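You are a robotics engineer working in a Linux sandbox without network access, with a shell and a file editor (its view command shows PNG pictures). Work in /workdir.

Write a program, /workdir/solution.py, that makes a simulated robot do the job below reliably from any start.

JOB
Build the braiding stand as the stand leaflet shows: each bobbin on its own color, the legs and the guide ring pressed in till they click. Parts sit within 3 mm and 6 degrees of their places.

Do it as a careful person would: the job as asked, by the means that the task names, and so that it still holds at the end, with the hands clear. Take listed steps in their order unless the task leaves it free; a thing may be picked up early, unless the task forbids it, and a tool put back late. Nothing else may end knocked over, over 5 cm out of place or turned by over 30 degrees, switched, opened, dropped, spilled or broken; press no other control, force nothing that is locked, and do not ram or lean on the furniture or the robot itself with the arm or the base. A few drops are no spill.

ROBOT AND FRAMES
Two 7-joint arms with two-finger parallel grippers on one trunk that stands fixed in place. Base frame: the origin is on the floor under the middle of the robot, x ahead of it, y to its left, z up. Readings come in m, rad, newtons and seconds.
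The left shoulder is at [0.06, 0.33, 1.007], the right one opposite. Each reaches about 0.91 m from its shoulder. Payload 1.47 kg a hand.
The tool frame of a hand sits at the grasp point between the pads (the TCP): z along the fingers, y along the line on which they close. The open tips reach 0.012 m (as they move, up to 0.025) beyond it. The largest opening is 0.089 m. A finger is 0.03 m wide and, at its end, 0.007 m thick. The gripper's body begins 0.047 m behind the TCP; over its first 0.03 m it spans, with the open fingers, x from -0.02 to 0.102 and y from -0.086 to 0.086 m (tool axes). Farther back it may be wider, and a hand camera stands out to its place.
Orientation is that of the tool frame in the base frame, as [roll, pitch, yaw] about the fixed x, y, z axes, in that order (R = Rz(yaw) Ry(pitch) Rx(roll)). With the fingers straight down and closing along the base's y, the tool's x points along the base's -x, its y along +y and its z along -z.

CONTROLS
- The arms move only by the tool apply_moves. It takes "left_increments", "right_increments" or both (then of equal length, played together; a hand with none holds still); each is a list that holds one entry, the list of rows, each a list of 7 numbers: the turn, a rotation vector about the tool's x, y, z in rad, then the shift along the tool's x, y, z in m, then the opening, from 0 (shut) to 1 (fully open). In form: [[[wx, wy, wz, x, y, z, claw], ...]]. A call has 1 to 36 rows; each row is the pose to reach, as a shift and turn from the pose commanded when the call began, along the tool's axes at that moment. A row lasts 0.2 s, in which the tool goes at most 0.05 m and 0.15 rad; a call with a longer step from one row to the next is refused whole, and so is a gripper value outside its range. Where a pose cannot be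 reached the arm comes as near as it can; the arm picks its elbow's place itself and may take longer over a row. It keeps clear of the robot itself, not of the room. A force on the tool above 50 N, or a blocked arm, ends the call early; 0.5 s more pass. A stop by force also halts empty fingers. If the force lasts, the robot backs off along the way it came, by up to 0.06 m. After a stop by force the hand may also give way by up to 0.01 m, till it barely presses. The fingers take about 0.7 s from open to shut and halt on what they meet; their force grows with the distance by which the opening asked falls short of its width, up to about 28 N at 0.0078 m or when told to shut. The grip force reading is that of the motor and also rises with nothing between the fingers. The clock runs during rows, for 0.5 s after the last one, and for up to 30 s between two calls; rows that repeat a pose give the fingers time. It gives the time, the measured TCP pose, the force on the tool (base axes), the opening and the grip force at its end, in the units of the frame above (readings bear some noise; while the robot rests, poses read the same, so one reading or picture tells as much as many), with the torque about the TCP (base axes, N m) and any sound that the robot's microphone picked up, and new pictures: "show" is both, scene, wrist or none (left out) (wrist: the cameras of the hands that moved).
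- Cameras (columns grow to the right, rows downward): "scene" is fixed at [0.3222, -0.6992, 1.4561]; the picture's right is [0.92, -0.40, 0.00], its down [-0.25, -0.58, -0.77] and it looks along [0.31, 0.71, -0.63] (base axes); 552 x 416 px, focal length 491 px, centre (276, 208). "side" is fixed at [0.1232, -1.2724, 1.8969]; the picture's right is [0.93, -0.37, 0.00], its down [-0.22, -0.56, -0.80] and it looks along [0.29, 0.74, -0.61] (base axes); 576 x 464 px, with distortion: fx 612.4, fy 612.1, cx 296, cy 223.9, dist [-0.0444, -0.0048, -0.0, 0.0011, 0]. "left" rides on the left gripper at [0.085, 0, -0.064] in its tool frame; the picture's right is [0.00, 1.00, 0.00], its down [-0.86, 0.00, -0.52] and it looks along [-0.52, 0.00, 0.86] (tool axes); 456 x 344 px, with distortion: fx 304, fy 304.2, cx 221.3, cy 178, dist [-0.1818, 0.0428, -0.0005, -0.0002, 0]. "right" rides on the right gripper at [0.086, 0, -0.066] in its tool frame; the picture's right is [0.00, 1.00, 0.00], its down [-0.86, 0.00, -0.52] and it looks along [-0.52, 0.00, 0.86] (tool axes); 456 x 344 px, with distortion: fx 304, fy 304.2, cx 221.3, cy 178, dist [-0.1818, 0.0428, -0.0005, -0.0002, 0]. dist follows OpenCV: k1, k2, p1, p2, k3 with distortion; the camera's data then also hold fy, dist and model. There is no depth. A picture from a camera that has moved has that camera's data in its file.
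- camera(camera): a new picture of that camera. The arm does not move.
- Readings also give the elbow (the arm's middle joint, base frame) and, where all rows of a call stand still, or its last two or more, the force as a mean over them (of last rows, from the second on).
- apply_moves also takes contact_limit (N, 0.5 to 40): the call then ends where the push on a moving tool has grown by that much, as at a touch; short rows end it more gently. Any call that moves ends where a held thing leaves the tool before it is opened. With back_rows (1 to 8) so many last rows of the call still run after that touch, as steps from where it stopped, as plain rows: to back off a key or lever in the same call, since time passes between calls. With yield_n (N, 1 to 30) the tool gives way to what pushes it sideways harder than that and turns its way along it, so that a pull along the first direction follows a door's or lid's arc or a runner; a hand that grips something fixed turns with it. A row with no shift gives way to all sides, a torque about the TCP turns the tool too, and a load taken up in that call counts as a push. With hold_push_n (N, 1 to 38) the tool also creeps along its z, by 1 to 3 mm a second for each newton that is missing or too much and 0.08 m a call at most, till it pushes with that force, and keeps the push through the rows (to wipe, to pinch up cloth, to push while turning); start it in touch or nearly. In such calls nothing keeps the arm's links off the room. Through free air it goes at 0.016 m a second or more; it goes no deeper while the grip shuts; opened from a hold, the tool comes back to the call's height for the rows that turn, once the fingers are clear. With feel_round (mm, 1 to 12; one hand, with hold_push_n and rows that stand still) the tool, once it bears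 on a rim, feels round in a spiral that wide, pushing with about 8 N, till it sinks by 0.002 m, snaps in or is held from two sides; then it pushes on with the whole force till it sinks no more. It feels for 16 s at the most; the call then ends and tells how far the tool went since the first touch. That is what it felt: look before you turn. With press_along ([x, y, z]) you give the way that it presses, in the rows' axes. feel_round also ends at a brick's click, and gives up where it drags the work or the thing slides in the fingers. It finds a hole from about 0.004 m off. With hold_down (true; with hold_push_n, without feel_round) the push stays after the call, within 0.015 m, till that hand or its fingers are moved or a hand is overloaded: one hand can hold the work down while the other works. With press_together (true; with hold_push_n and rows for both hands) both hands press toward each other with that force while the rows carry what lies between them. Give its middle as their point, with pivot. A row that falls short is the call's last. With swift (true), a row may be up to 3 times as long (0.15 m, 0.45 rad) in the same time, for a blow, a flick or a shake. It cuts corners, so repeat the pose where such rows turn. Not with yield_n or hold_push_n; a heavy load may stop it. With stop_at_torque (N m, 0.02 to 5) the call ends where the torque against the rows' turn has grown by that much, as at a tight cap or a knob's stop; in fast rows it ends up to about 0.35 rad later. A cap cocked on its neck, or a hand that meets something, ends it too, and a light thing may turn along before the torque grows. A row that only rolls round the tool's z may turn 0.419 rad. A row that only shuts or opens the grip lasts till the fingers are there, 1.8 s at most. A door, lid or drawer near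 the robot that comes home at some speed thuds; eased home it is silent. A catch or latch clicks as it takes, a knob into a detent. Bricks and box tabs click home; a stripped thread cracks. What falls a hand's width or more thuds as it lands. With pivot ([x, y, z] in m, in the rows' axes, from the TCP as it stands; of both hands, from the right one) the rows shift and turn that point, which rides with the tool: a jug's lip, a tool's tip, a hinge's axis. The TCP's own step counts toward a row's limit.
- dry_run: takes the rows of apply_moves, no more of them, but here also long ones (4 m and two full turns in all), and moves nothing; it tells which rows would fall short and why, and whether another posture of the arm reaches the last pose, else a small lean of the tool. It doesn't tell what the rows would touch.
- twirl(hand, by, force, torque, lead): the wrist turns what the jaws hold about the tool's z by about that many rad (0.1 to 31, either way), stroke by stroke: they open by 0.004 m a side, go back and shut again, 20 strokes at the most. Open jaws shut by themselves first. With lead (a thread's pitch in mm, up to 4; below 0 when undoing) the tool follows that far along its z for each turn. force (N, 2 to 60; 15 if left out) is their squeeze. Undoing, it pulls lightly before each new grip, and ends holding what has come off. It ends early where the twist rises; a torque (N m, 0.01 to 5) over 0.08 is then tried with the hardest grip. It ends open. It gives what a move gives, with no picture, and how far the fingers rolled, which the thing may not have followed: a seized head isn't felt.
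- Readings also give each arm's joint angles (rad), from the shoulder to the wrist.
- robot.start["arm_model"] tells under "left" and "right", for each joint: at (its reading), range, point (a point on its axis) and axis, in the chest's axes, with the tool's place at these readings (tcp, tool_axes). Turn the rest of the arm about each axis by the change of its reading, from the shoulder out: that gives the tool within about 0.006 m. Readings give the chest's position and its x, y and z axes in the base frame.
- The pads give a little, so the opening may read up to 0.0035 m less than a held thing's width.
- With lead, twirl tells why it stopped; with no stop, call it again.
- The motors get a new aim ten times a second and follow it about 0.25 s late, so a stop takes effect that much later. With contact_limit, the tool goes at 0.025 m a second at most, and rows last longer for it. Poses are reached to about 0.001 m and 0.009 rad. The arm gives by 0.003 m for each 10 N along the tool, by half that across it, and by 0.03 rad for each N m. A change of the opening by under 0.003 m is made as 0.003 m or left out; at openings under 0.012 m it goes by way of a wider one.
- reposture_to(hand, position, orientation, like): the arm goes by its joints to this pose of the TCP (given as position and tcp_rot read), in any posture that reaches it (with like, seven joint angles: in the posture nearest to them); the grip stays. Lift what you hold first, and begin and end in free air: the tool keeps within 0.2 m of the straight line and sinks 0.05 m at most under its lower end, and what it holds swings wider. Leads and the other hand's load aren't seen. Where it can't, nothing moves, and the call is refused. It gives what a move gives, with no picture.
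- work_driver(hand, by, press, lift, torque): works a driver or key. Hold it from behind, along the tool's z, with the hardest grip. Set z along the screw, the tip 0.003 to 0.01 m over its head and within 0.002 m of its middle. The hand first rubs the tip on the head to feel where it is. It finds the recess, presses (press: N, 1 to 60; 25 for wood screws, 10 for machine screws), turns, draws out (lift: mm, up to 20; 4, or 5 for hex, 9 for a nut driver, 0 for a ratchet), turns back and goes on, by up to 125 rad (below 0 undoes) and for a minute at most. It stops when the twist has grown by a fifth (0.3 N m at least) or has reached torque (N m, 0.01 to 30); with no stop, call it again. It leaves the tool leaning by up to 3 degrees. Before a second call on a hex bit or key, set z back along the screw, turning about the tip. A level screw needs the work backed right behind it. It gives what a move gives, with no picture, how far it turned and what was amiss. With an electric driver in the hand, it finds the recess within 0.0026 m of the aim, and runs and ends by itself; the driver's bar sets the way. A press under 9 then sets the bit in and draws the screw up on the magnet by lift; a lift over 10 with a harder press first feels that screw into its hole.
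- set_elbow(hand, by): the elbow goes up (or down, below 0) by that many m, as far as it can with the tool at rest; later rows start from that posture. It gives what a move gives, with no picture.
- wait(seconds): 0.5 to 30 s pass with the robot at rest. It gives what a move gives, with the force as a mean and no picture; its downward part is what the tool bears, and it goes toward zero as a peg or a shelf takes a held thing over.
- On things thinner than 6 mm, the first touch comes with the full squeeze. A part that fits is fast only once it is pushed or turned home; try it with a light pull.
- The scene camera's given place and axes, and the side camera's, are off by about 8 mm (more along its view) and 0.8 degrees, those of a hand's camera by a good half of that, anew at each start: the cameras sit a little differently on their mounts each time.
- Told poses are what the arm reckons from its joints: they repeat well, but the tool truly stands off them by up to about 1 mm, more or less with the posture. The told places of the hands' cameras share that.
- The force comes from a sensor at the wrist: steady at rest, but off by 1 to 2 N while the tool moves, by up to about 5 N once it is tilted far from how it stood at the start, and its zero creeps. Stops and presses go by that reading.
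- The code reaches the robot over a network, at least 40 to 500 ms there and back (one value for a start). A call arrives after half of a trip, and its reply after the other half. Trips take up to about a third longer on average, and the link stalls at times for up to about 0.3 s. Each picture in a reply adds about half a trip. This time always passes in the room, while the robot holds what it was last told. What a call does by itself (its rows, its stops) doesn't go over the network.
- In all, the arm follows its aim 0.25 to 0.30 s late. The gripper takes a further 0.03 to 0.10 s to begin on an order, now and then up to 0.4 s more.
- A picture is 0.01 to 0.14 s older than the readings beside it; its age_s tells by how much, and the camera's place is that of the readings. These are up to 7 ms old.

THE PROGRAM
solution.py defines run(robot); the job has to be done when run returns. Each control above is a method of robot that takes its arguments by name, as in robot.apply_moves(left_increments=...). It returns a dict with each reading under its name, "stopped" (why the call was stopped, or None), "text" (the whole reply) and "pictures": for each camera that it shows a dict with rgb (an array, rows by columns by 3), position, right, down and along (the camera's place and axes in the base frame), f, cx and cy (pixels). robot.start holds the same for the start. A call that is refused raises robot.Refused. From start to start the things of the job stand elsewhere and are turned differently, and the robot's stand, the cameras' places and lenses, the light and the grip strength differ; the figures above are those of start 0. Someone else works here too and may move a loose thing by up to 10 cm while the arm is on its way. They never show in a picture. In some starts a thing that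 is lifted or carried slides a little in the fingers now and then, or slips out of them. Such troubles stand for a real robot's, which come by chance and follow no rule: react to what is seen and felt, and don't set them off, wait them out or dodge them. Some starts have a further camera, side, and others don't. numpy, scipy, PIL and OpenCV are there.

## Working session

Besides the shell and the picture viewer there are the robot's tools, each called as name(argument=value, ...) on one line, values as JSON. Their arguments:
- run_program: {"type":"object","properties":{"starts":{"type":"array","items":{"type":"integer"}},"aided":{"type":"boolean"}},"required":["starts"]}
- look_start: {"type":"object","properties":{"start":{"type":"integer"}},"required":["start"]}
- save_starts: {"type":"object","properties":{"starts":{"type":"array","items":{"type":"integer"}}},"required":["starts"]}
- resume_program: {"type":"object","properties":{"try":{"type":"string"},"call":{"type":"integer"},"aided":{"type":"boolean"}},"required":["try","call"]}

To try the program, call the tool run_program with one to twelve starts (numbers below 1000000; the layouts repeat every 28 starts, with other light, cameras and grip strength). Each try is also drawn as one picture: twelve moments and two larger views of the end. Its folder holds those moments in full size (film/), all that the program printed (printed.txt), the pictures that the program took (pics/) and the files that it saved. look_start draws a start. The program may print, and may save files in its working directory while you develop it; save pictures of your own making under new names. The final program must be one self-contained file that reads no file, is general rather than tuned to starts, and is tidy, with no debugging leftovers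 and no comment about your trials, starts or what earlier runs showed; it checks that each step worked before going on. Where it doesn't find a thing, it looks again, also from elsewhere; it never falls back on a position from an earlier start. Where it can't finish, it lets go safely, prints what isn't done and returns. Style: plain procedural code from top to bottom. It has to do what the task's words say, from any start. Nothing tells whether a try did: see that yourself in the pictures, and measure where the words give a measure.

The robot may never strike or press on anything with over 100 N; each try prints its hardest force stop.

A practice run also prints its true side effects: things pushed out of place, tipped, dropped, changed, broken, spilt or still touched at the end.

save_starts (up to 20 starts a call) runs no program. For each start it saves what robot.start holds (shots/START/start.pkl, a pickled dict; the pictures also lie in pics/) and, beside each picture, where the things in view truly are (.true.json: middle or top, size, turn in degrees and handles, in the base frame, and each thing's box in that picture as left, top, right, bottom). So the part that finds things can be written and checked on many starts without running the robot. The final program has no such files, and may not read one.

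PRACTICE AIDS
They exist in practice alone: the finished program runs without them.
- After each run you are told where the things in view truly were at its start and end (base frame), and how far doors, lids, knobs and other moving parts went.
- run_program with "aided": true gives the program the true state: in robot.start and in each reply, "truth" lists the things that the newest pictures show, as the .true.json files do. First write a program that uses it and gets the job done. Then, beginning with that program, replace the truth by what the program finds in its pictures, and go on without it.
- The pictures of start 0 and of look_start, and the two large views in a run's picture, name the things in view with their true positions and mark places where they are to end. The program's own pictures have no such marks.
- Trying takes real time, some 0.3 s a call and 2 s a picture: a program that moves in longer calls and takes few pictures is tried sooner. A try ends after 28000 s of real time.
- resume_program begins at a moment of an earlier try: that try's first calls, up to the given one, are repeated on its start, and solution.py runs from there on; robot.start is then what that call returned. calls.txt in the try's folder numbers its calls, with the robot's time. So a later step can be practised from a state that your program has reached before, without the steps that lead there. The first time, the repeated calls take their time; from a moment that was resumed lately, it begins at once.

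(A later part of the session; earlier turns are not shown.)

run_program(starts=[1008,1009,1010,1011,1012,1013,1014,1015,1016,1017,1018,1019], aided=false)

```text
start 1008: the program ran to its end; ended at 740 s after 425 calls; force stops 0; side effects: none; picture: runs/025_start1008/film.png
truly, at the start (base frame, m): large counterweight middle [0.556, -0.073, 0.755], turned -117.0 degrees; small counterweight middle [0.499, -0.291, 0.755], turned -81.0 degrees; wound bobbin middle [0.831, 0.271, 0.758], turned -146.0 degrees; wound bobbin middle [0.493, 0.225, 0.766], turned 153.0 degrees; wound bobbin middle [0.65, 0.323, 0.766], turned 125.0 degrees; wound bobbin middle [0.805, 0.164, 0.766], turned -99.0 degrees; round stand top middle [0.71, -0.21, 0.77], turned -90.0 degrees; stand leg middle [0.56, 0.185, 0.823], turned -90.0 degrees; stand leg middle [0.62, 0.185, 0.823], turned -90.0 degrees; stand leg middle [0.68, 0.185, 0.823], turned -90.0 degrees; stand leg middle [0.74, 0.185, 0.823], turned -90.0 degrees; guide ring middle [0.746, -0.338, 0.75], turned 68.0 degrees
truly, at the end (base frame, m): large counterweight middle [0.691, 0.014, 0.778], turned -133.0 degrees; small counterweight middle [0.691, 0.014, 0.792], turned 19.0 degrees; wound bobbin middle [0.691, -0.051, 0.789], turned 168.0 degrees; wound bobbin middle [0.755, 0.015, 0.789], turned 78.0 degrees; wound bobbin middle [0.624, 0.014, 0.789], turned 90.0 degrees; wound bobbin middle [0.691, 0.08, 0.789], turned -124.0 degrees; round stand top middle [0.691, 0.015, 0.893], turned 0.0 degrees; stand leg middle [0.726, -0.021, 0.828], turned -64.0 degrees; stand leg middle [0.726, 0.051, 0.828], turned -101.0 degrees; stand leg middle [0.654, -0.021, 0.828], turned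 -106.0 degrees; stand leg middle [0.654, 0.051, 0.828], turned -102.0 degrees; guide ring middle [0.691, 0.015, 0.899], turned 44.0 degrees

start 1009: the program ran to its end; ended at 711 s after 383 calls; force stops 0; side effects: none; picture: runs/025_start1009/film.png
truly, at the start (base frame, m): large counterweight middle [0.729, -0.125, 0.755], turned -94.0 degrees; small counterweight middle [0.472, -0.249, 0.755], turned -152.0 degrees; wound bobbin middle [0.461, 0.227, 0.766], turned 135.0 degrees; wound bobbin middle [0.419, 0.172, 0.762], turned 19.0 degrees; wound bobbin middle [0.715, 0.367, 0.755], turned -177.0 degrees; wound bobbin middle [0.756, 0.275, 0.766], turned 157.0 degrees; round stand top middle [0.66, -0.21, 0.77], turned -90.0 degrees; stand leg middle [0.51, 0.185, 0.823], turned -90.0 degrees; stand leg middle [0.57, 0.185, 0.823], turned -90.0 degrees; stand leg middle [0.63, 0.185, 0.823], turned -90.0 degrees; stand leg middle [0.69, 0.185, 0.823], turned -90.0 degrees; guide ring middle [0.561, -0.368, 0.75], turned 127.0 degrees; stand parts board middle [0.6, 0.015, 0.753], turned -90.0 degrees; stand base middle [0.64, 0.015, 0.776], turned -90.0 degrees
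truly, at the end (base frame, m): large counterweight middle [0.64, 0.015, 0.778], turned -116.0 degrees; small counterweight middle [0.641, 0.014, 0.792], turned -141.0 degrees; wound bobbin middle [0.641, -0.052, 0.789], turned 179.0 degrees; wound bobbin middle [0.706, 0.015, 0.789], turned -116.0 degrees; wound bobbin middle [0.574, 0.016, 0.789], turned 146.0 degrees; wound bobbin middle [0.641, 0.08, 0.789], turned 149.0 degrees; round stand top middle [0.64, 0.015, 0.893], turned 0.0 degrees; stand leg middle [0.676, -0.021, 0.828], turned -88.0 degrees; stand leg middle [0.676, 0.051, 0.828], turned -100.0 degrees; stand leg middle [0.604, -0.021, 0.828], turned -105.0 degrees; stand leg middle [0.604, 0.051, 0.828], turned -100.0 degrees; guide ring middle [0.64, 0.015, 0.899], turned 97.0 degrees

start 1010: the program ran to its end; ended at 833 s after 497 calls; force stops 0; side effects: none; picture: runs/025_start1010/film.png
truly, at the start (base frame, m): large counterweight middle [0.505, -0.199, 0.755], turned 28.0 degrees; small counterweight middle [0.621, -0.463, 0.747], turned 69.0 degrees; wound bobbin middle [0.73, 0.179, 0.766], turned -135.0 degrees; wound bobbin middle [0.635, 0.235, 0.766], turned -158.0 degrees; wound bobbin middle [0.496, -0.074, 0.766], turned 128.0 degrees; wound bobbin middle [0.707, 0.273, 0.755], turned -180.0 degrees; round stand top middle [0.71, -0.31, 0.77], turned -90.0 degrees; stand leg middle [0.56, 0.085, 0.823], turned -90.0 degrees; stand leg middle [0.62, 0.085, 0.823], turned -90.0 degrees; stand leg middle [0.68, 0.085, 0.823], turned -90.0 degrees; stand leg middle [0.74, 0.085, 0.823], turned -90.0 degrees; guide ring middle [0.487, -0.36, 0.758], turned 90.0 degrees; stand parts board middle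 [0.65, -0.085, 0.753], turned -90.0 degrees; stand base middle [0.69, -0.085, 0.776], turned -90.0 degrees
truly, at the end (base frame, m): large counterweight middle [0.689, -0.088, 0.778], turned 8.0 degrees; small counterweight middle [0.688, -0.088, 0.792], turned 93.0 degrees; wound bobbin middle [0.688, -0.154, 0.789], turned -125.0 degrees; wound bobbin middle [0.755, -0.088, 0.789], turned 141.0 degrees; wound bobbin middle [0.622, -0.088, 0.789], turned 161.0 degrees; wound bobbin middle [0.688, -0.022, 0.789], turned 125.0 degrees; round stand top middle [0.689, -0.088, 0.893], turned -90.0 degrees; stand leg middle [0.724, -0.124, 0.828], turned -101.0 degrees; stand leg middle [0.724, -0.052, 0.828], turned -100.0 degrees; stand leg middle [0.652, -0.124, 0.828], turned -80.0 degrees; stand leg middle [0.652, -0.052, 0.828], turned -109.0 degrees; guide ring middle [0.689, -0.088, 0.899], turned 120.0 degrees
yellow bobbin: stopped in row 2 (right hand): the held thing left the tool; the commanded pose is now the measured one

start 1011: the program ran to its end; ended at 808 s after 493 calls; force stops 0; side effects: none; picture: runs/025_start1011/film.png
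truly, at the start (base frame, m): large counterweight middle [0.576, -0.036, 0.755], turned -94.0 degrees; small counterweight middle [0.652, -0.208, 0.755], turned -174.0 degrees; wound bobbin middle [0.635, 0.304, 0.766], turned 71.0 degrees; wound bobbin middle [0.693, 0.425, 0.755], turned -7.0 degrees; wound bobbin middle [0.563, 0.381, 0.766], turned -32.0 degrees; wound bobbin middle [0.723, 0.294, 0.766], turned -40.0 degrees; round stand top middle [0.76, -0.16, 0.77], turned -90.0 degrees; stand leg middle [0.61, 0.235, 0.823], turned -90.0 degrees; stand leg middle [0.67, 0.235, 0.823], turned -90.0 degrees; stand leg middle [0.73, 0.235, 0.823], turned -90.0 degrees; stand leg middle [0.79, 0.235, 0.823], turned -90.0 degrees; guide ring middle [0.526, -0.278, 0.754], turned 8.0 degrees
truly, at the end (base frame, m): large counterweight middle [0.741, 0.065, 0.778], turned -99.0 degrees; small counterweight middle [0.74, 0.065, 0.792], turned -105.0 degrees; wound bobbin middle [0.741, -0.001, 0.789], turned 136.0 degrees; wound bobbin middle [0.806, 0.064, 0.789], turned -108.0 degrees; wound bobbin middle [0.674, 0.064, 0.789], turned -16.0 degrees; wound bobbin middle [0.74, 0.13, 0.789], turned 90.0 degrees; round stand top middle [0.74, 0.066, 0.893], turned 0.0 degrees; stand leg middle [0.776, 0.029, 0.828], turned -146.0 degrees; stand leg middle [0.776, 0.101, 0.828], turned -75.0 degrees; stand leg middle [0.704, 0.029, 0.828], turned -105.0 degrees; stand leg middle [0.704, 0.101, 0.828], turned -99.0 degrees; guide ring middle [0.74, 0.066, 0.899], turned 137.0 degrees

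start 1012: the program ran to its end; ended at 868 s after 464 calls; force stops 0; side effects: none; picture: runs/025_start1012/film.png
truly, at the start (base frame, m): large counterweight middle [0.378, -0.178, 0.753], turned -79.0 degrees; small counterweight middle [0.597, -0.407, 0.755], turned -177.0 degrees; wound bobbin middle [0.386, -0.096, 0.766], turned -42.0 degrees; wound bobbin middle [0.547, 0.141, 0.766], turned -73.0 degrees; wound bobbin middle [0.659, 0.258, 0.761], turned 12.0 degrees; wound bobbin middle [0.393, 0.045, 0.766], turned 5.0 degrees; round stand top middle [0.61, -0.31, 0.77], turned -90.0 degrees; stand leg middle [0.46, 0.085, 0.823], turned -90.0 degrees; stand leg middle [0.52, 0.085, 0.823], turned -90.0 degrees; stand leg middle [0.58, 0.085, 0.823], turned -90.0 degrees; stand leg middle [0.64, 0.085, 0.823], turned -90.0 degrees; guide ring middle [0.397, -0.42, 0.755], turned -23.0 degrees; stand base middle [0.59, -0.085, 0.776], turned -90.0 degrees; stand parts board middle [0.55, -0.085, 0.753], turned -90.0 degrees
truly, at the end (base frame, m): large counterweight middle [0.59, -0.085, 0.778], turned -131.0 degrees; small counterweight middle [0.59, -0.085, 0.792], turned -55.0 degrees; wound bobbin middle [0.59, -0.15, 0.789], turned -52.0 degrees; wound bobbin middle [0.656, -0.086, 0.789], turned 68.0 degrees; wound bobbin middle [0.524, -0.084, 0.789], turned 84.0 degrees; wound bobbin middle [0.591, -0.019, 0.789], turned 49.0 degrees; round stand top middle [0.589, -0.085, 0.893], turned -90.0 degrees; stand leg middle [0.626, -0.121, 0.828], turned -96.0 degrees; stand leg middle [0.626, -0.049, 0.828], turned -92.0 degrees; stand leg middle [0.553, -0.121, 0.828], turned -99.0 degrees; stand leg middle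 [0.554, -0.049, 0.828], turned -111.0 degrees; guide ring middle [0.589, -0.085, 0.899], turned 18.0 degrees
yellow bobbin: stopped in row 1 (left hand): the held thing left the tool; the commanded pose is now the measured one

start 1013: the program ran to its end; ended at 713 s after 404 calls; force stops 0; side effects: none; picture: runs/025_start1013/film.png
truly, at the start (base frame, m): large counterweight middle [0.451, -0.062, 0.755], turned -5.0 degrees; small counterweight middle [0.426, -0.215, 0.752], turned -67.0 degrees; wound bobbin middle [0.698, 0.194, 0.766], turned 36.0 degrees; wound bobbin middle [0.469, 0.114, 0.766], turned 136.0 degrees; wound bobbin middle [0.497, 0.184, 0.766], turned -119.0 degrees; wound bobbin middle [0.716, 0.379, 0.766], turned -8.0 degrees; round stand top middle [0.66, -0.16, 0.77], turned -90.0 degrees; stand leg middle [0.51, 0.235, 0.823], turned -90.0 degrees; stand leg middle [0.57, 0.235, 0.823], turned -90.0 degrees; stand leg middle [0.63, 0.235, 0.823], turned -90.0 degrees; stand leg middle [0.69, 0.235, 0.823], turned -90.0 degrees; guide ring middle [0.527, -0.147, 0.758], turned -43.0 degrees; stand parts board middle [0.6, 0.065, 0.753], turned -90.0 degrees; stand base middle [0.64, 0.065, 0.776], turned -90.0 degrees
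truly, at the end (base frame, m): large counterweight middle [0.641, 0.064, 0.778], turned -5.0 degrees; small counterweight middle [0.64, 0.065, 0.792], turned 55.0 degrees; wound bobbin middle [0.641, -0.001, 0.789], turned 12.0 degrees; wound bobbin middle [0.707, 0.065, 0.789], turned 80.0 degrees; wound bobbin middle [0.574, 0.065, 0.789], turned -20.0 degrees; wound bobbin middle [0.641, 0.13, 0.789], turned -43.0 degrees; round stand top middle [0.64, 0.064, 0.893], turned 0.0 degrees; stand leg middle [0.676, 0.029, 0.828], turned -69.0 degrees; stand leg middle [0.676, 0.101, 0.828], turned -100.0 degrees; stand leg middle [0.604, 0.029, 0.828], turned -106.0 degrees; stand leg middle [0.604, 0.101, 0.828], turned -99.0 degrees; guide ring middle [0.64, 0.064, 0.899], turned -41.0 degrees

start 1014: the program ran to its end; ended at 945 s after 461 calls; force stops 0; side effects: none; picture: runs/025_start1014/film.png
truly, at the start (base frame, m): large counterweight middle [0.393, 0.116, 0.755], turned 3.0 degrees; small counterweight middle [0.38, -0.208, 0.753], turned 130.0 degrees; wound bobbin middle [0.589, 0.306, 0.766], turned -70.0 degrees; wound bobbin middle [0.402, 0.319, 0.766], turned 146.0 degrees; wound bobbin middle [0.703, 0.304, 0.766], turned -20.0 degrees; wound bobbin middle [0.748, 0.378, 0.755], turned -90.0 degrees; round stand top middle [0.61, -0.16, 0.77], turned -90.0 degrees; stand leg middle [0.46, 0.235, 0.823], turned -90.0 degrees; stand leg middle [0.52, 0.235, 0.823], turned -90.0 degrees; stand leg middle [0.58, 0.235, 0.823], turned -90.0 degrees; stand leg middle [0.64, 0.235, 0.823], turned -90.0 degrees; guide ring middle [0.473, -0.236, 0.758], turned 169.0 degrees; stand parts board middle [0.55, 0.065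, 0.753], turned -90.0 degrees; stand base middle [0.59, 0.065, 0.776], turned -90.0 degrees
truly, at the end (base frame, m): large counterweight middle [0.59, 0.065, 0.778], turned -3.0 degrees; small counterweight middle [0.591, 0.064, 0.792], turned 66.0 degrees; wound bobbin middle [0.591, -0.002, 0.789], turned 149.0 degrees; wound bobbin middle [0.656, 0.065, 0.789], turned 121.0 degrees; wound bobbin middle [0.525, 0.065, 0.789], turned 20.0 degrees; wound bobbin middle [0.591, 0.13, 0.789], turned 28.0 degrees; round stand top middle [0.59, 0.065, 0.893], turned -90.0 degrees; stand leg middle [0.626, 0.029, 0.828], turned -76.0 degrees; stand leg middle [0.626, 0.101, 0.828], turned -95.0 degrees; stand leg middle [0.554, 0.029, 0.828], turned -110.0 degrees; stand leg middle [0.554, 0.101, 0.828], turned -100.0 degrees; guide ring middle [0.59, 0.065, 0.899], turned -164.0 degrees

start 1015: the program ran to its end; ended at 800 s after 450 calls; force stops 0; side effects: none; picture: runs/025_start1015/film.png
truly, at the start (base frame, m): large counterweight middle [0.566, -0.127, 0.755], turned 21.0 degrees; small counterweight middle [0.557, -0.235, 0.755], turned 91.0 degrees; wound bobbin middle [0.803, 0.196, 0.766], turned 154.0 degrees; wound bobbin middle [0.542, 0.266, 0.766], turned 167.0 degrees; wound bobbin middle [0.468, 0.063, 0.758], turned -156.0 degrees; wound bobbin middle [0.646, 0.359, 0.761], turned 47.0 degrees; round stand top middle [0.71, -0.21, 0.77], turned -90.0 degrees; stand leg middle [0.56, 0.185, 0.823], turned -90.0 degrees; stand leg middle [0.62, 0.185, 0.823], turned -90.0 degrees; stand leg middle [0.68, 0.185, 0.823], turned -90.0 degrees; stand leg middle [0.74, 0.185, 0.823], turned -90.0 degrees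; guide ring middle [0.473, -0.222, 0.756], turned 2.0 degrees; stand parts board middle [0.65, 0.015, 0.753], turned -90.0 degrees; stand base middle [0.69, 0.015, 0.776], turned -90.0 degrees
truly, at the end (base frame, m): large counterweight middle [0.689, 0.015, 0.778], turned 29.0 degrees; small counterweight middle [0.689, 0.015, 0.792], turned 172.0 degrees; wound bobbin middle [0.69, -0.05, 0.789], turned -121.0 degrees; wound bobbin middle [0.756, 0.015, 0.789], turned -108.0 degrees; wound bobbin middle [0.624, 0.015, 0.789], turned -151.0 degrees; wound bobbin middle [0.691, 0.081, 0.789], turned 0.0 degrees; round stand top middle [0.689, 0.015, 0.893], turned 0.0 degrees; stand leg middle [0.726, -0.021, 0.828], turned -145.0 degrees; stand leg middle [0.726, 0.051, 0.828], turned -95.0 degrees; stand leg middle [0.654, -0.021, 0.828], turned -105.0 degrees; stand leg middle [0.654, 0.051, 0.828], turned -102.0 degrees; guide ring middle [0.689, 0.015, 0.899], turned 160.0 degrees
green bobbin: it is no longer where it was seen

start 1016: the program ran to its end; ended at 816 s after 460 calls; force stops 0; side effects: none; picture: runs/025_start1016/film.png
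truly, at the start (base frame, m): large counterweight middle [0.469, -0.131, 0.751], turned 21.0 degrees; small counterweight middle [0.6, -0.343, 0.755], turned 175.0 degrees; wound bobbin middle [0.766, 0.133, 0.766], turned 153.0 degrees; wound bobbin middle [0.76, 0.213, 0.766], turned 122.0 degrees; wound bobbin middle [0.51, 0.274, 0.755], turned 179.0 degrees; wound bobbin middle [0.668, 0.153, 0.766], turned 18.0 degrees; round stand top middle [0.71, -0.31, 0.77], turned -90.0 degrees; stand leg middle [0.56, 0.085, 0.823], turned -90.0 degrees; stand leg middle [0.62, 0.085, 0.823], turned -90.0 degrees; stand leg middle [0.68, 0.085, 0.823], turned -90.0 degrees; stand leg middle [0.74, 0.085, 0.823], turned -90.0 degrees; guide ring middle [0.48, -0.356, 0.757], turned 170.0 degrees; stand parts board middle [0.65, -0.085, 0.753], turned -90.0 degrees; stand base middle [0.69, -0.085, 0.776], turned -90.0 degrees
truly, at the end (base frame, m): large counterweight middle [0.69, -0.085, 0.778], turned -60.0 degrees; small counterweight middle [0.69, -0.085, 0.792], turned -150.0 degrees; wound bobbin middle [0.689, -0.151, 0.789], turned 172.0 degrees; wound bobbin middle [0.755, -0.085, 0.789], turned 77.0 degrees; wound bobbin middle [0.623, -0.085, 0.789], turned 159.0 degrees; wound bobbin middle [0.69, -0.02, 0.789], turned 162.0 degrees; round stand top middle [0.688, -0.085, 0.893], turned -90.0 degrees; stand leg middle [0.725, -0.121, 0.828], turned -104.0 degrees; stand leg middle [0.725, -0.049, 0.828], turned -100.0 degrees; stand leg middle [0.653, -0.121, 0.828], turned -80.0 degrees; stand leg middle [0.653, -0.049, 0.828], turned -106.0 degrees; guide ring middle [0.688, -0.085, 0.899], turned 89.0 degrees
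yellow bobbin: it is no longer where it was seen

start 1017: the program ran to its end; ended at 930 s after 500 calls; force stops 0; side effects: none; picture: runs/025_start1017/film.png
truly, at the start (base frame, m): large counterweight middle [0.471, -0.035, 0.752], turned -94.0 degrees; small counterweight middle [0.601, -0.374, 0.747], turned -34.0 degrees; wound bobbin middle [0.672, 0.285, 0.766], turned 133.0 degrees; wound bobbin middle [0.579, 0.179, 0.766], turned 51.0 degrees; wound bobbin middle [0.61, 0.308, 0.761], turned -161.0 degrees; wound bobbin middle [0.692, 0.094, 0.766], turned 46.0 degrees; round stand top middle [0.71, -0.26, 0.77], turned -90.0 degrees; stand leg middle [0.56, 0.135, 0.823], turned -90.0 degrees; stand leg middle [0.62, 0.135, 0.823], turned -90.0 degrees; stand leg middle [0.68, 0.135, 0.823], turned -90.0 degrees; stand leg middle [0.74, 0.135, 0.823], turned -90.0 degrees; guide ring middle [0.523, -0.236, 0.758], turned -70.0 degrees; stand parts board middle [0.65, -0.035, 0.753], turned -90.0 degrees; stand base middle [0.69, -0.035, 0.776], turned -90.0 degrees
truly, at the end (base frame, m): large counterweight middle [0.689, -0.035, 0.778], turned 42.0 degrees; small counterweight middle [0.69, -0.035, 0.792], turned 81.0 degrees; wound bobbin middle [0.69, -0.101, 0.789], turned 149.0 degrees; wound bobbin middle [0.755, -0.035, 0.789], turned 139.0 degrees; wound bobbin middle [0.624, -0.035, 0.789], turned 137.0 degrees; wound bobbin middle [0.689, 0.031, 0.789], turned 19.0 degrees; round stand top middle [0.689, -0.035, 0.893], turned 0.0 degrees; stand leg middle [0.726, -0.071, 0.828], turned -105.0 degrees; stand leg middle [0.726, 0.001, 0.828], turned -129.0 degrees; stand leg middle [0.654, -0.071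, 0.828], turned -106.0 degrees; stand leg middle [0.653, 0.001, 0.828], turned -106.0 degrees; guide ring middle [0.689, -0.035, 0.899], turned -119.0 degrees
yellow bobbin: the fingers stand at 0.0 mm

start 1018: the program ran to its end; ended at 624 s after 352 calls; force stops 0; side effects: none; picture: runs/025_start1018/film.png
truly, at the start (base frame, m): large counterweight middle [0.493, -0.033, 0.755], turned 30.0 degrees; small counterweight middle [0.479, -0.259, 0.752], turned 81.0 degrees; wound bobbin middle [0.469, 0.163, 0.761], turned -167.0 degrees; wound bobbin middle [0.645, 0.279, 0.766], turned 19.0 degrees; wound bobbin middle [0.582, 0.19, 0.766], turned -21.0 degrees; wound bobbin middle [0.856, 0.208, 0.755], turned 95.0 degrees; round stand top middle [0.71, -0.26, 0.77], turned -90.0 degrees; stand leg middle [0.56, 0.135, 0.823], turned -90.0 degrees; stand leg middle [0.62, 0.135, 0.823], turned -90.0 degrees; stand leg middle [0.68, 0.135, 0.823], turned -90.0 degrees; stand leg middle [0.74, 0.135, 0.823], turned -90.0 degrees; guide ring middle [0.555, -0.257, 0.758], turned -90.0 degrees; stand parts board middle [0.65, -0.035, 0.753], turned -90.0 degrees; stand base middle [0.69, -0.035, 0.776], turned -90.0 degrees
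truly, at the end (base frame, m): large counterweight middle [0.69, -0.035, 0.778], turned -2.0 degrees; small counterweight middle [0.69, -0.035, 0.792], turned -34.0 degrees; wound bobbin middle [0.69, -0.102, 0.789], turned 155.0 degrees; wound bobbin middle [0.756, -0.036, 0.789], turned -57.0 degrees; wound bobbin middle [0.623, -0.036, 0.789], turned 144.0 degrees; wound bobbin middle [0.69, 0.031, 0.789], turned 8.0 degrees; round stand top middle [0.69, -0.036, 0.893], turned 0.0 degrees; stand leg middle [0.726, -0.071, 0.828], turned -100.0 degrees; stand leg middle [0.726, 0.001, 0.828], turned -130.0 degrees; stand leg middle [0.654, -0.071, 0.828], turned -106.0 degrees; stand leg middle [0.654, 0.001, 0.828], turned -105.0 degrees; guide ring middle [0.69, -0.036, 0.899], turned -137.0 degrees

start 1019: the program ran to its end; ended at 656 s after 386 calls; force stops 0; side effects: none; picture: runs/025_start1019/film.png
truly, at the start (base frame, m): large counterweight middle [0.495, 0.083, 0.755], turned -179.0 degrees; small counterweight middle [0.622, -0.202, 0.755], turned 36.0 degrees; wound bobbin middle [0.652, 0.316, 0.766], turned 69.0 degrees; wound bobbin middle [0.812, 0.271, 0.766], turned 29.0 degrees; wound bobbin middle [0.491, 0.217, 0.766], turned -37.0 degrees; wound bobbin middle [0.449, 0.248, 0.755], turned -88.0 degrees; round stand top middle [0.71, -0.16, 0.77], turned -90.0 degrees; stand leg middle [0.56, 0.235, 0.823], turned -90.0 degrees; stand leg middle [0.62, 0.235, 0.823], turned -90.0 degrees; stand leg middle [0.68, 0.235, 0.823], turned -90.0 degrees; stand leg middle [0.74, 0.235, 0.823], turned -90.0 degrees; guide ring middle [0.541, -0.275, 0.755], turned 73.0 degrees; stand parts board middle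 [0.65, 0.065, 0.753], turned -90.0 degrees; stand base middle [0.69, 0.065, 0.776], turned -90.0 degrees
truly, at the end (base frame, m): large counterweight middle [0.689, 0.065, 0.778], turned 167.0 degrees; small counterweight middle [0.689, 0.065, 0.792], turned 42.0 degrees; wound bobbin middle [0.69, -0.002, 0.789], turned 64.0 degrees; wound bobbin middle [0.755, 0.066, 0.789], turned 104.0 degrees; wound bobbin middle [0.624, 0.064, 0.789], turned -37.0 degrees; wound bobbin middle [0.69, 0.132, 0.789], turned 99.0 degrees; round stand top middle [0.69, 0.065, 0.893], turned -90.0 degrees; stand leg middle [0.726, 0.029, 0.828], turned -63.0 degrees; stand leg middle [0.726, 0.101, 0.828], turned -95.0 degrees; stand leg middle [0.654, 0.029, 0.828], turned -104.0 degrees; stand leg middle [0.654, 0.101, 0.828], turned -100.0 degrees; guide ring middle [0.69, 0.065, 0.899], turned -175.0 degrees
```

```bash
cd /workdir; rm -rf src_025; cp -r src src_025; python t20.py runs/025_* | cut -c1-200; for r in runs/025_*; do echo -n "$r clicks: "; grep -ciE "snap|click" $r/log.txt; done; cat ends.py; rm -f v/a.png; python ends.py runs/025_*; ls -la v/a.png
```

```text
== 025_start1008

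== 025_start1009

== 025_start1010
yellow bobbin: R (0.34 0>0) !SLIP@303 [0.498,-0.077,0.765]/0 R (0.34 0>0) 
== 025_start1011
top: R-relay (4.73 0>0 ['w54 to 0']) [0.565,-0.082,0.754]/0 L (1.69 4>4) 
== 025_start1012
yellow bobbin: L (0.45 16>0) !SLIP@328 [0.667,0.259,0.757]/0 L (0.38 0>0) 
== 025_start1013

== 025_start1014
green bobbin: L-relay (4.28 19>56 ['w30 to 14']) [0.413,-0.005,0.764]/0 L (0.35 0>0) 
== 025_start1015
green bobbin: L !it is no longer where @254 [0.646,0.355,0.757]/0 L (0.45 0>0) 
== 025_start1016
yellow bobbin: L !it is no longer where @273 [0.586,0.316,0.755]/91 L (2.48 40>50) 
== 025_start1017
yellow bobbin: L (0.41 8>10) !the fingers stand at 0@330 [0.661,0.359,0.758]/0 L (0.90 0>0) 
leg 3: L (0.48 10>10) miss 
== 025_start1018

== 025_start1019

runs/025_start1008 clicks: 5
runs/025_start1009 clicks: 5
runs/025_start1010 clicks: 5
runs/025_start1011 clicks: 5
runs/025_start1012 clicks: 5
runs/025_start1013 clicks: 5
runs/025_start1014 clicks: 5
runs/025_start1015 clicks: 5
runs/025_start1016 clicks: 5
runs/025_start1017 clicks: 5
runs/025_start1018 clicks: 5
runs/025_start1019 clicks: 5
# the last close pictures of the finished stands
import sys,glob,cv2,numpy as np,pickle
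from d2 import *
ims=[]
for p in sys.argv[1:]:
    V=[v for v in views(p) if v['tag']=='build_in' and len(v['done'])==9][-1:] or views(p)[-1:]
    v=V[0]; im=crop(up(v,1),v,v['stand'],150,1).copy(); cv2.putText(im,p[-3:],(5,20),0,.6,(255,0,255),2); ims.append(im)
ims+=[0*ims[0]]*(-len(ims)%4)
cv2.imwrite('v/a.png',np.vstack([np.hstack(ims[k:k+4]) for k in range(0,len(ims),4)]))
-rw-r--r-- 1 agent agent 1536039 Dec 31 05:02 v/a.png
```

View /workdir/v/a.png

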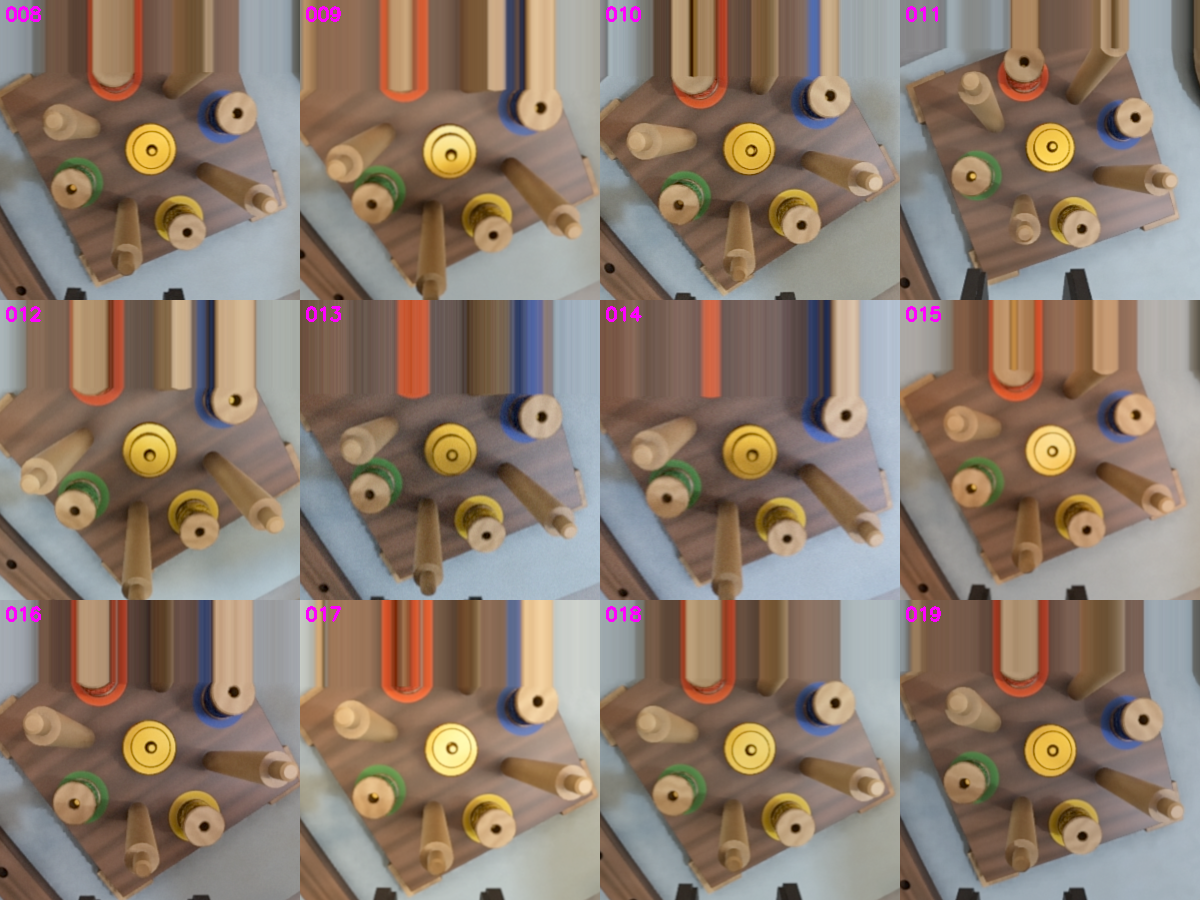

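```bash
cd /workdir && grep -B12 -A6 "no longer" runs/025_start1015/log.txt | cut -c1-220; echo; grep -B8 -A3 "fingers stand" runs/025_start1017/log.txt | cut -c1-220; cat t15.py | head -20; python t15.py runs/025_* | cut -c1-200 | head -30
```

```text
 229.8     set_fingers l [0.5452 0.274  0.7864] lag [ 0.4  0.4 -0.1] F [0.1 0.  0.6] op 0.0296    
 237.2   align fit base [-0.4  0.6 -0.3  0.   0.  -1.1] [0.93]
 237.2   in hand 0.64 [ 0.8 -0.5  0.4  0.1 -6.5] alt 0.65 [-0.6 -0.6  1.9  0.2 -3.2]  
 243.5     feel_to l [0.7481 0.019  0.8096] lag [-0.1 -0.   6.7] F [0.2 0.1 1. ] op 0.0296  touch  
 243.5   lowered True [-0.1 -0.1 -0.2]
 245.7   judge in_seat red bobbin 0.63 [-0.2 -0.8 -1. ]
 245.7   plan left 0.45 pick tilt 10 [-0.2  0.6 -0.3] place tilt 10 [-0.1  0.8  0.4] grasp [ 0.  -0.  20.2]  1.6s
 245.7   plan right none
 245.7 CHOOSE green bobbin left seat 1.8s
 245.7   plan left 0.45 pick tilt 10 [-0.2  0.6 -0.3] place tilt 10 [-0.1  0.8  0.4] grasp [ 0.  -0.  20.2]  1.5s
 254.3   search 0.58 (array([ 0. , -1.2, -0.6]), 16.4)
 254.3   judge look_again green bobbin 0.30 [0.5 0.  0. ]
 254.3 SETBACK it is no longer where it was seen
 293.4   align fit base [ 0.3 -0.1 -0.4  0.   0.   1.4] [0.91 0.9  0.94]
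 327.1   align fit base [-0.6 -0.5 -0.2  0.   0.  -0.5] [0.96 0.93 0.96]
 327.1 STOCK 41s [0.6904 0.0159 0.7726] [0.69   0.0144 0.771 ] {'leg 1': ([0.56, 0.184, 0.823], 0.0), 'leg 2': ([0.62, 0.184, 0.823], 0.2), 'leg 3': ([0.68, 0.184, 0.823], 0.1), 'leg 4': ([0.74, 0.184, 0.822], 0.4), 'top
 327.1   plan left 0.45 pick tilt 0 [0.  0.8 0. ] place tilt 0 [-0.   1.1  0.4] grasp [-0.  -0.  21.7]  1.9s
 327.1   plan right none
 327.1 CHOOSE green bobbin left seat 2.3s

 295.1 CHOOSE yellow bobbin left seat 2.3s
 295.1   plan left 0.56 pick tilt 7 [-0.2  0.6 -1.1] place tilt 10 [-0.   0.7  0. ] grasp [-0.   0.  20.2]  2.9s
 310.6   search 0.63 (array([ 0.2, -0. ,  0.6]), 14.5)
 310.6   judge look_again yellow bobbin 0.64 [ 1.7 -0.8 -0.5]
 310.6   look [0.6068 0.3073 0.7611] 16.0  9.6s
 310.6   plan left 0.41 pick tilt 8 [-0.2  0.6 -1. ] place tilt 10 [-0.   0.7  0. ] grasp [ 0.   0.  20.2]  2.3s
 328.6     feel_to l [0.6055 0.3093 0.7813] lag [-0.1 -0.4  0.2] F [ 0.1  0.1 -0.1] op 0.0435    
 330.0     set_fingers l [0.6056 0.3095 0.7816] lag [ 0.  -0.1  0.5] F [ 0.1  0.2 -0.1] op 0.0    
 330.0 SETBACK the fingers stand at 0.0 mm
 363.5   align fit base [ 0.7 -0.7  0.1  0.   0.   1. ] [0.94 0.92 0.96]
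 405.8   align fit base [-0.4  0.4 -0.4  0.   0.   3.5] [0.96 0.93 0.93]
 405.8 STOCK 34s [ 0.6883 -0.0359  0.7708] [ 0.6901 -0.0359  0.7708] {'leg 1': ([0.561, 0.134, 0.822], 0.1), 'leg 2': ([0.621, 0.134, 0.823], 0.1), 'leg 3': ([0.681, 0.134, 0.822], 0.1), 'leg 4': ([0.741, 0.134, 0.822], 
# pokes per part
from dev import *
import re,collections
res=collections.defaultdict(list)
for path in sys.argv[1:]:
    name=None; pk=None
    for l in open(path+'/log.txt'):
        m=re.search(r'CHOOSE (.*?) (left|right) ',l)
        if m: name=m.group(1).split()[-1] if 'bobbin' in l else re.sub(r' \d','',m.group(1))
        if 'in hand' in l: pk=[]
        if pk is not None and 'feel_to' in l: pk.append('%.0f'%(float(re.search(r'lag \[\s*(\S+)\s+(\S+)\s+(\S+?)\s*\]',l).group(3))-4))
        if pk is not None and 'bear_down' in l and not pk[-1].endswith('b'): pk[-1]+='b'
        if 'lowered' in l: res[name].append(','.join(pk)+('' if 'True' in l else 'X')); pk=None
for n,r in res.items(): print(n,len(r),' | '.join(r))
large weight 12 1 | 33 | 31b | 2 | 32b | 32b | 33 | 33 | 34 | 28b | 1 | 24b
small weight 12 1 | 19 | 20 | 2 | 3 | 21 | 9b | 18b | 2 | 18b | 21 | 3
bobbin 48 5 | 1 | 2 | 21b | 24 | 21b | 3 | 2 | 2 | -1 | 2 | 2 | 9b | 3 | 22 | 4 | 3 | 21b | 22 | 2 | 2 | 3 | 3 | 25 | 22 | 1 | 3 | 2 | 3 | 2 | 2 | 2 | 22 | 2 | 18b | 2 | 9b | 2 | 21b | 2 | 3 | 4 | 2 |
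leg 49 6b | 5b | 4b | 4b | 4b | 5b | 4b | 4b | 4b | 16,4b | 15,4b | 4b | 16,4b | 16,4b | 7b | 16,4b | 15,4b | 16,16,16,18,5b | 4b | 16,4b | 4b | 5b | 16,16,4b | 4b | 14,3b | 4b | 4b | 4b | 5b | 5b | 5
top 12 2 | 2 | 2 | 2 | 3 | 2 | 1 | 2 | 14,2 | 2 | 3 | 3
ring 12 11b | 4 | 4 | 14 | 11b | 12b | 2 | 11b | 12b,11b,10b | 12b | 6b | 4
```

```bash
cd /workdir && for r in runs/01[4-9]_* runs/02[0-35]_*; do [ -f $r/printed.txt ] && grep -HE "left the tool|fingers stand" $r/printed.txt | sed -e 's/runs\///; s/\/printed.txt//; s/; the commanded.*//; s/stopped in //; s/: the held thing left the tool/ SLIP/'; done | cut -c1-90 | column -c 200 | head -50; ls -d runs/01[4-9]_* runs/02[0-35]_* | wc -l
```

```text
77bash: column: command not found
```

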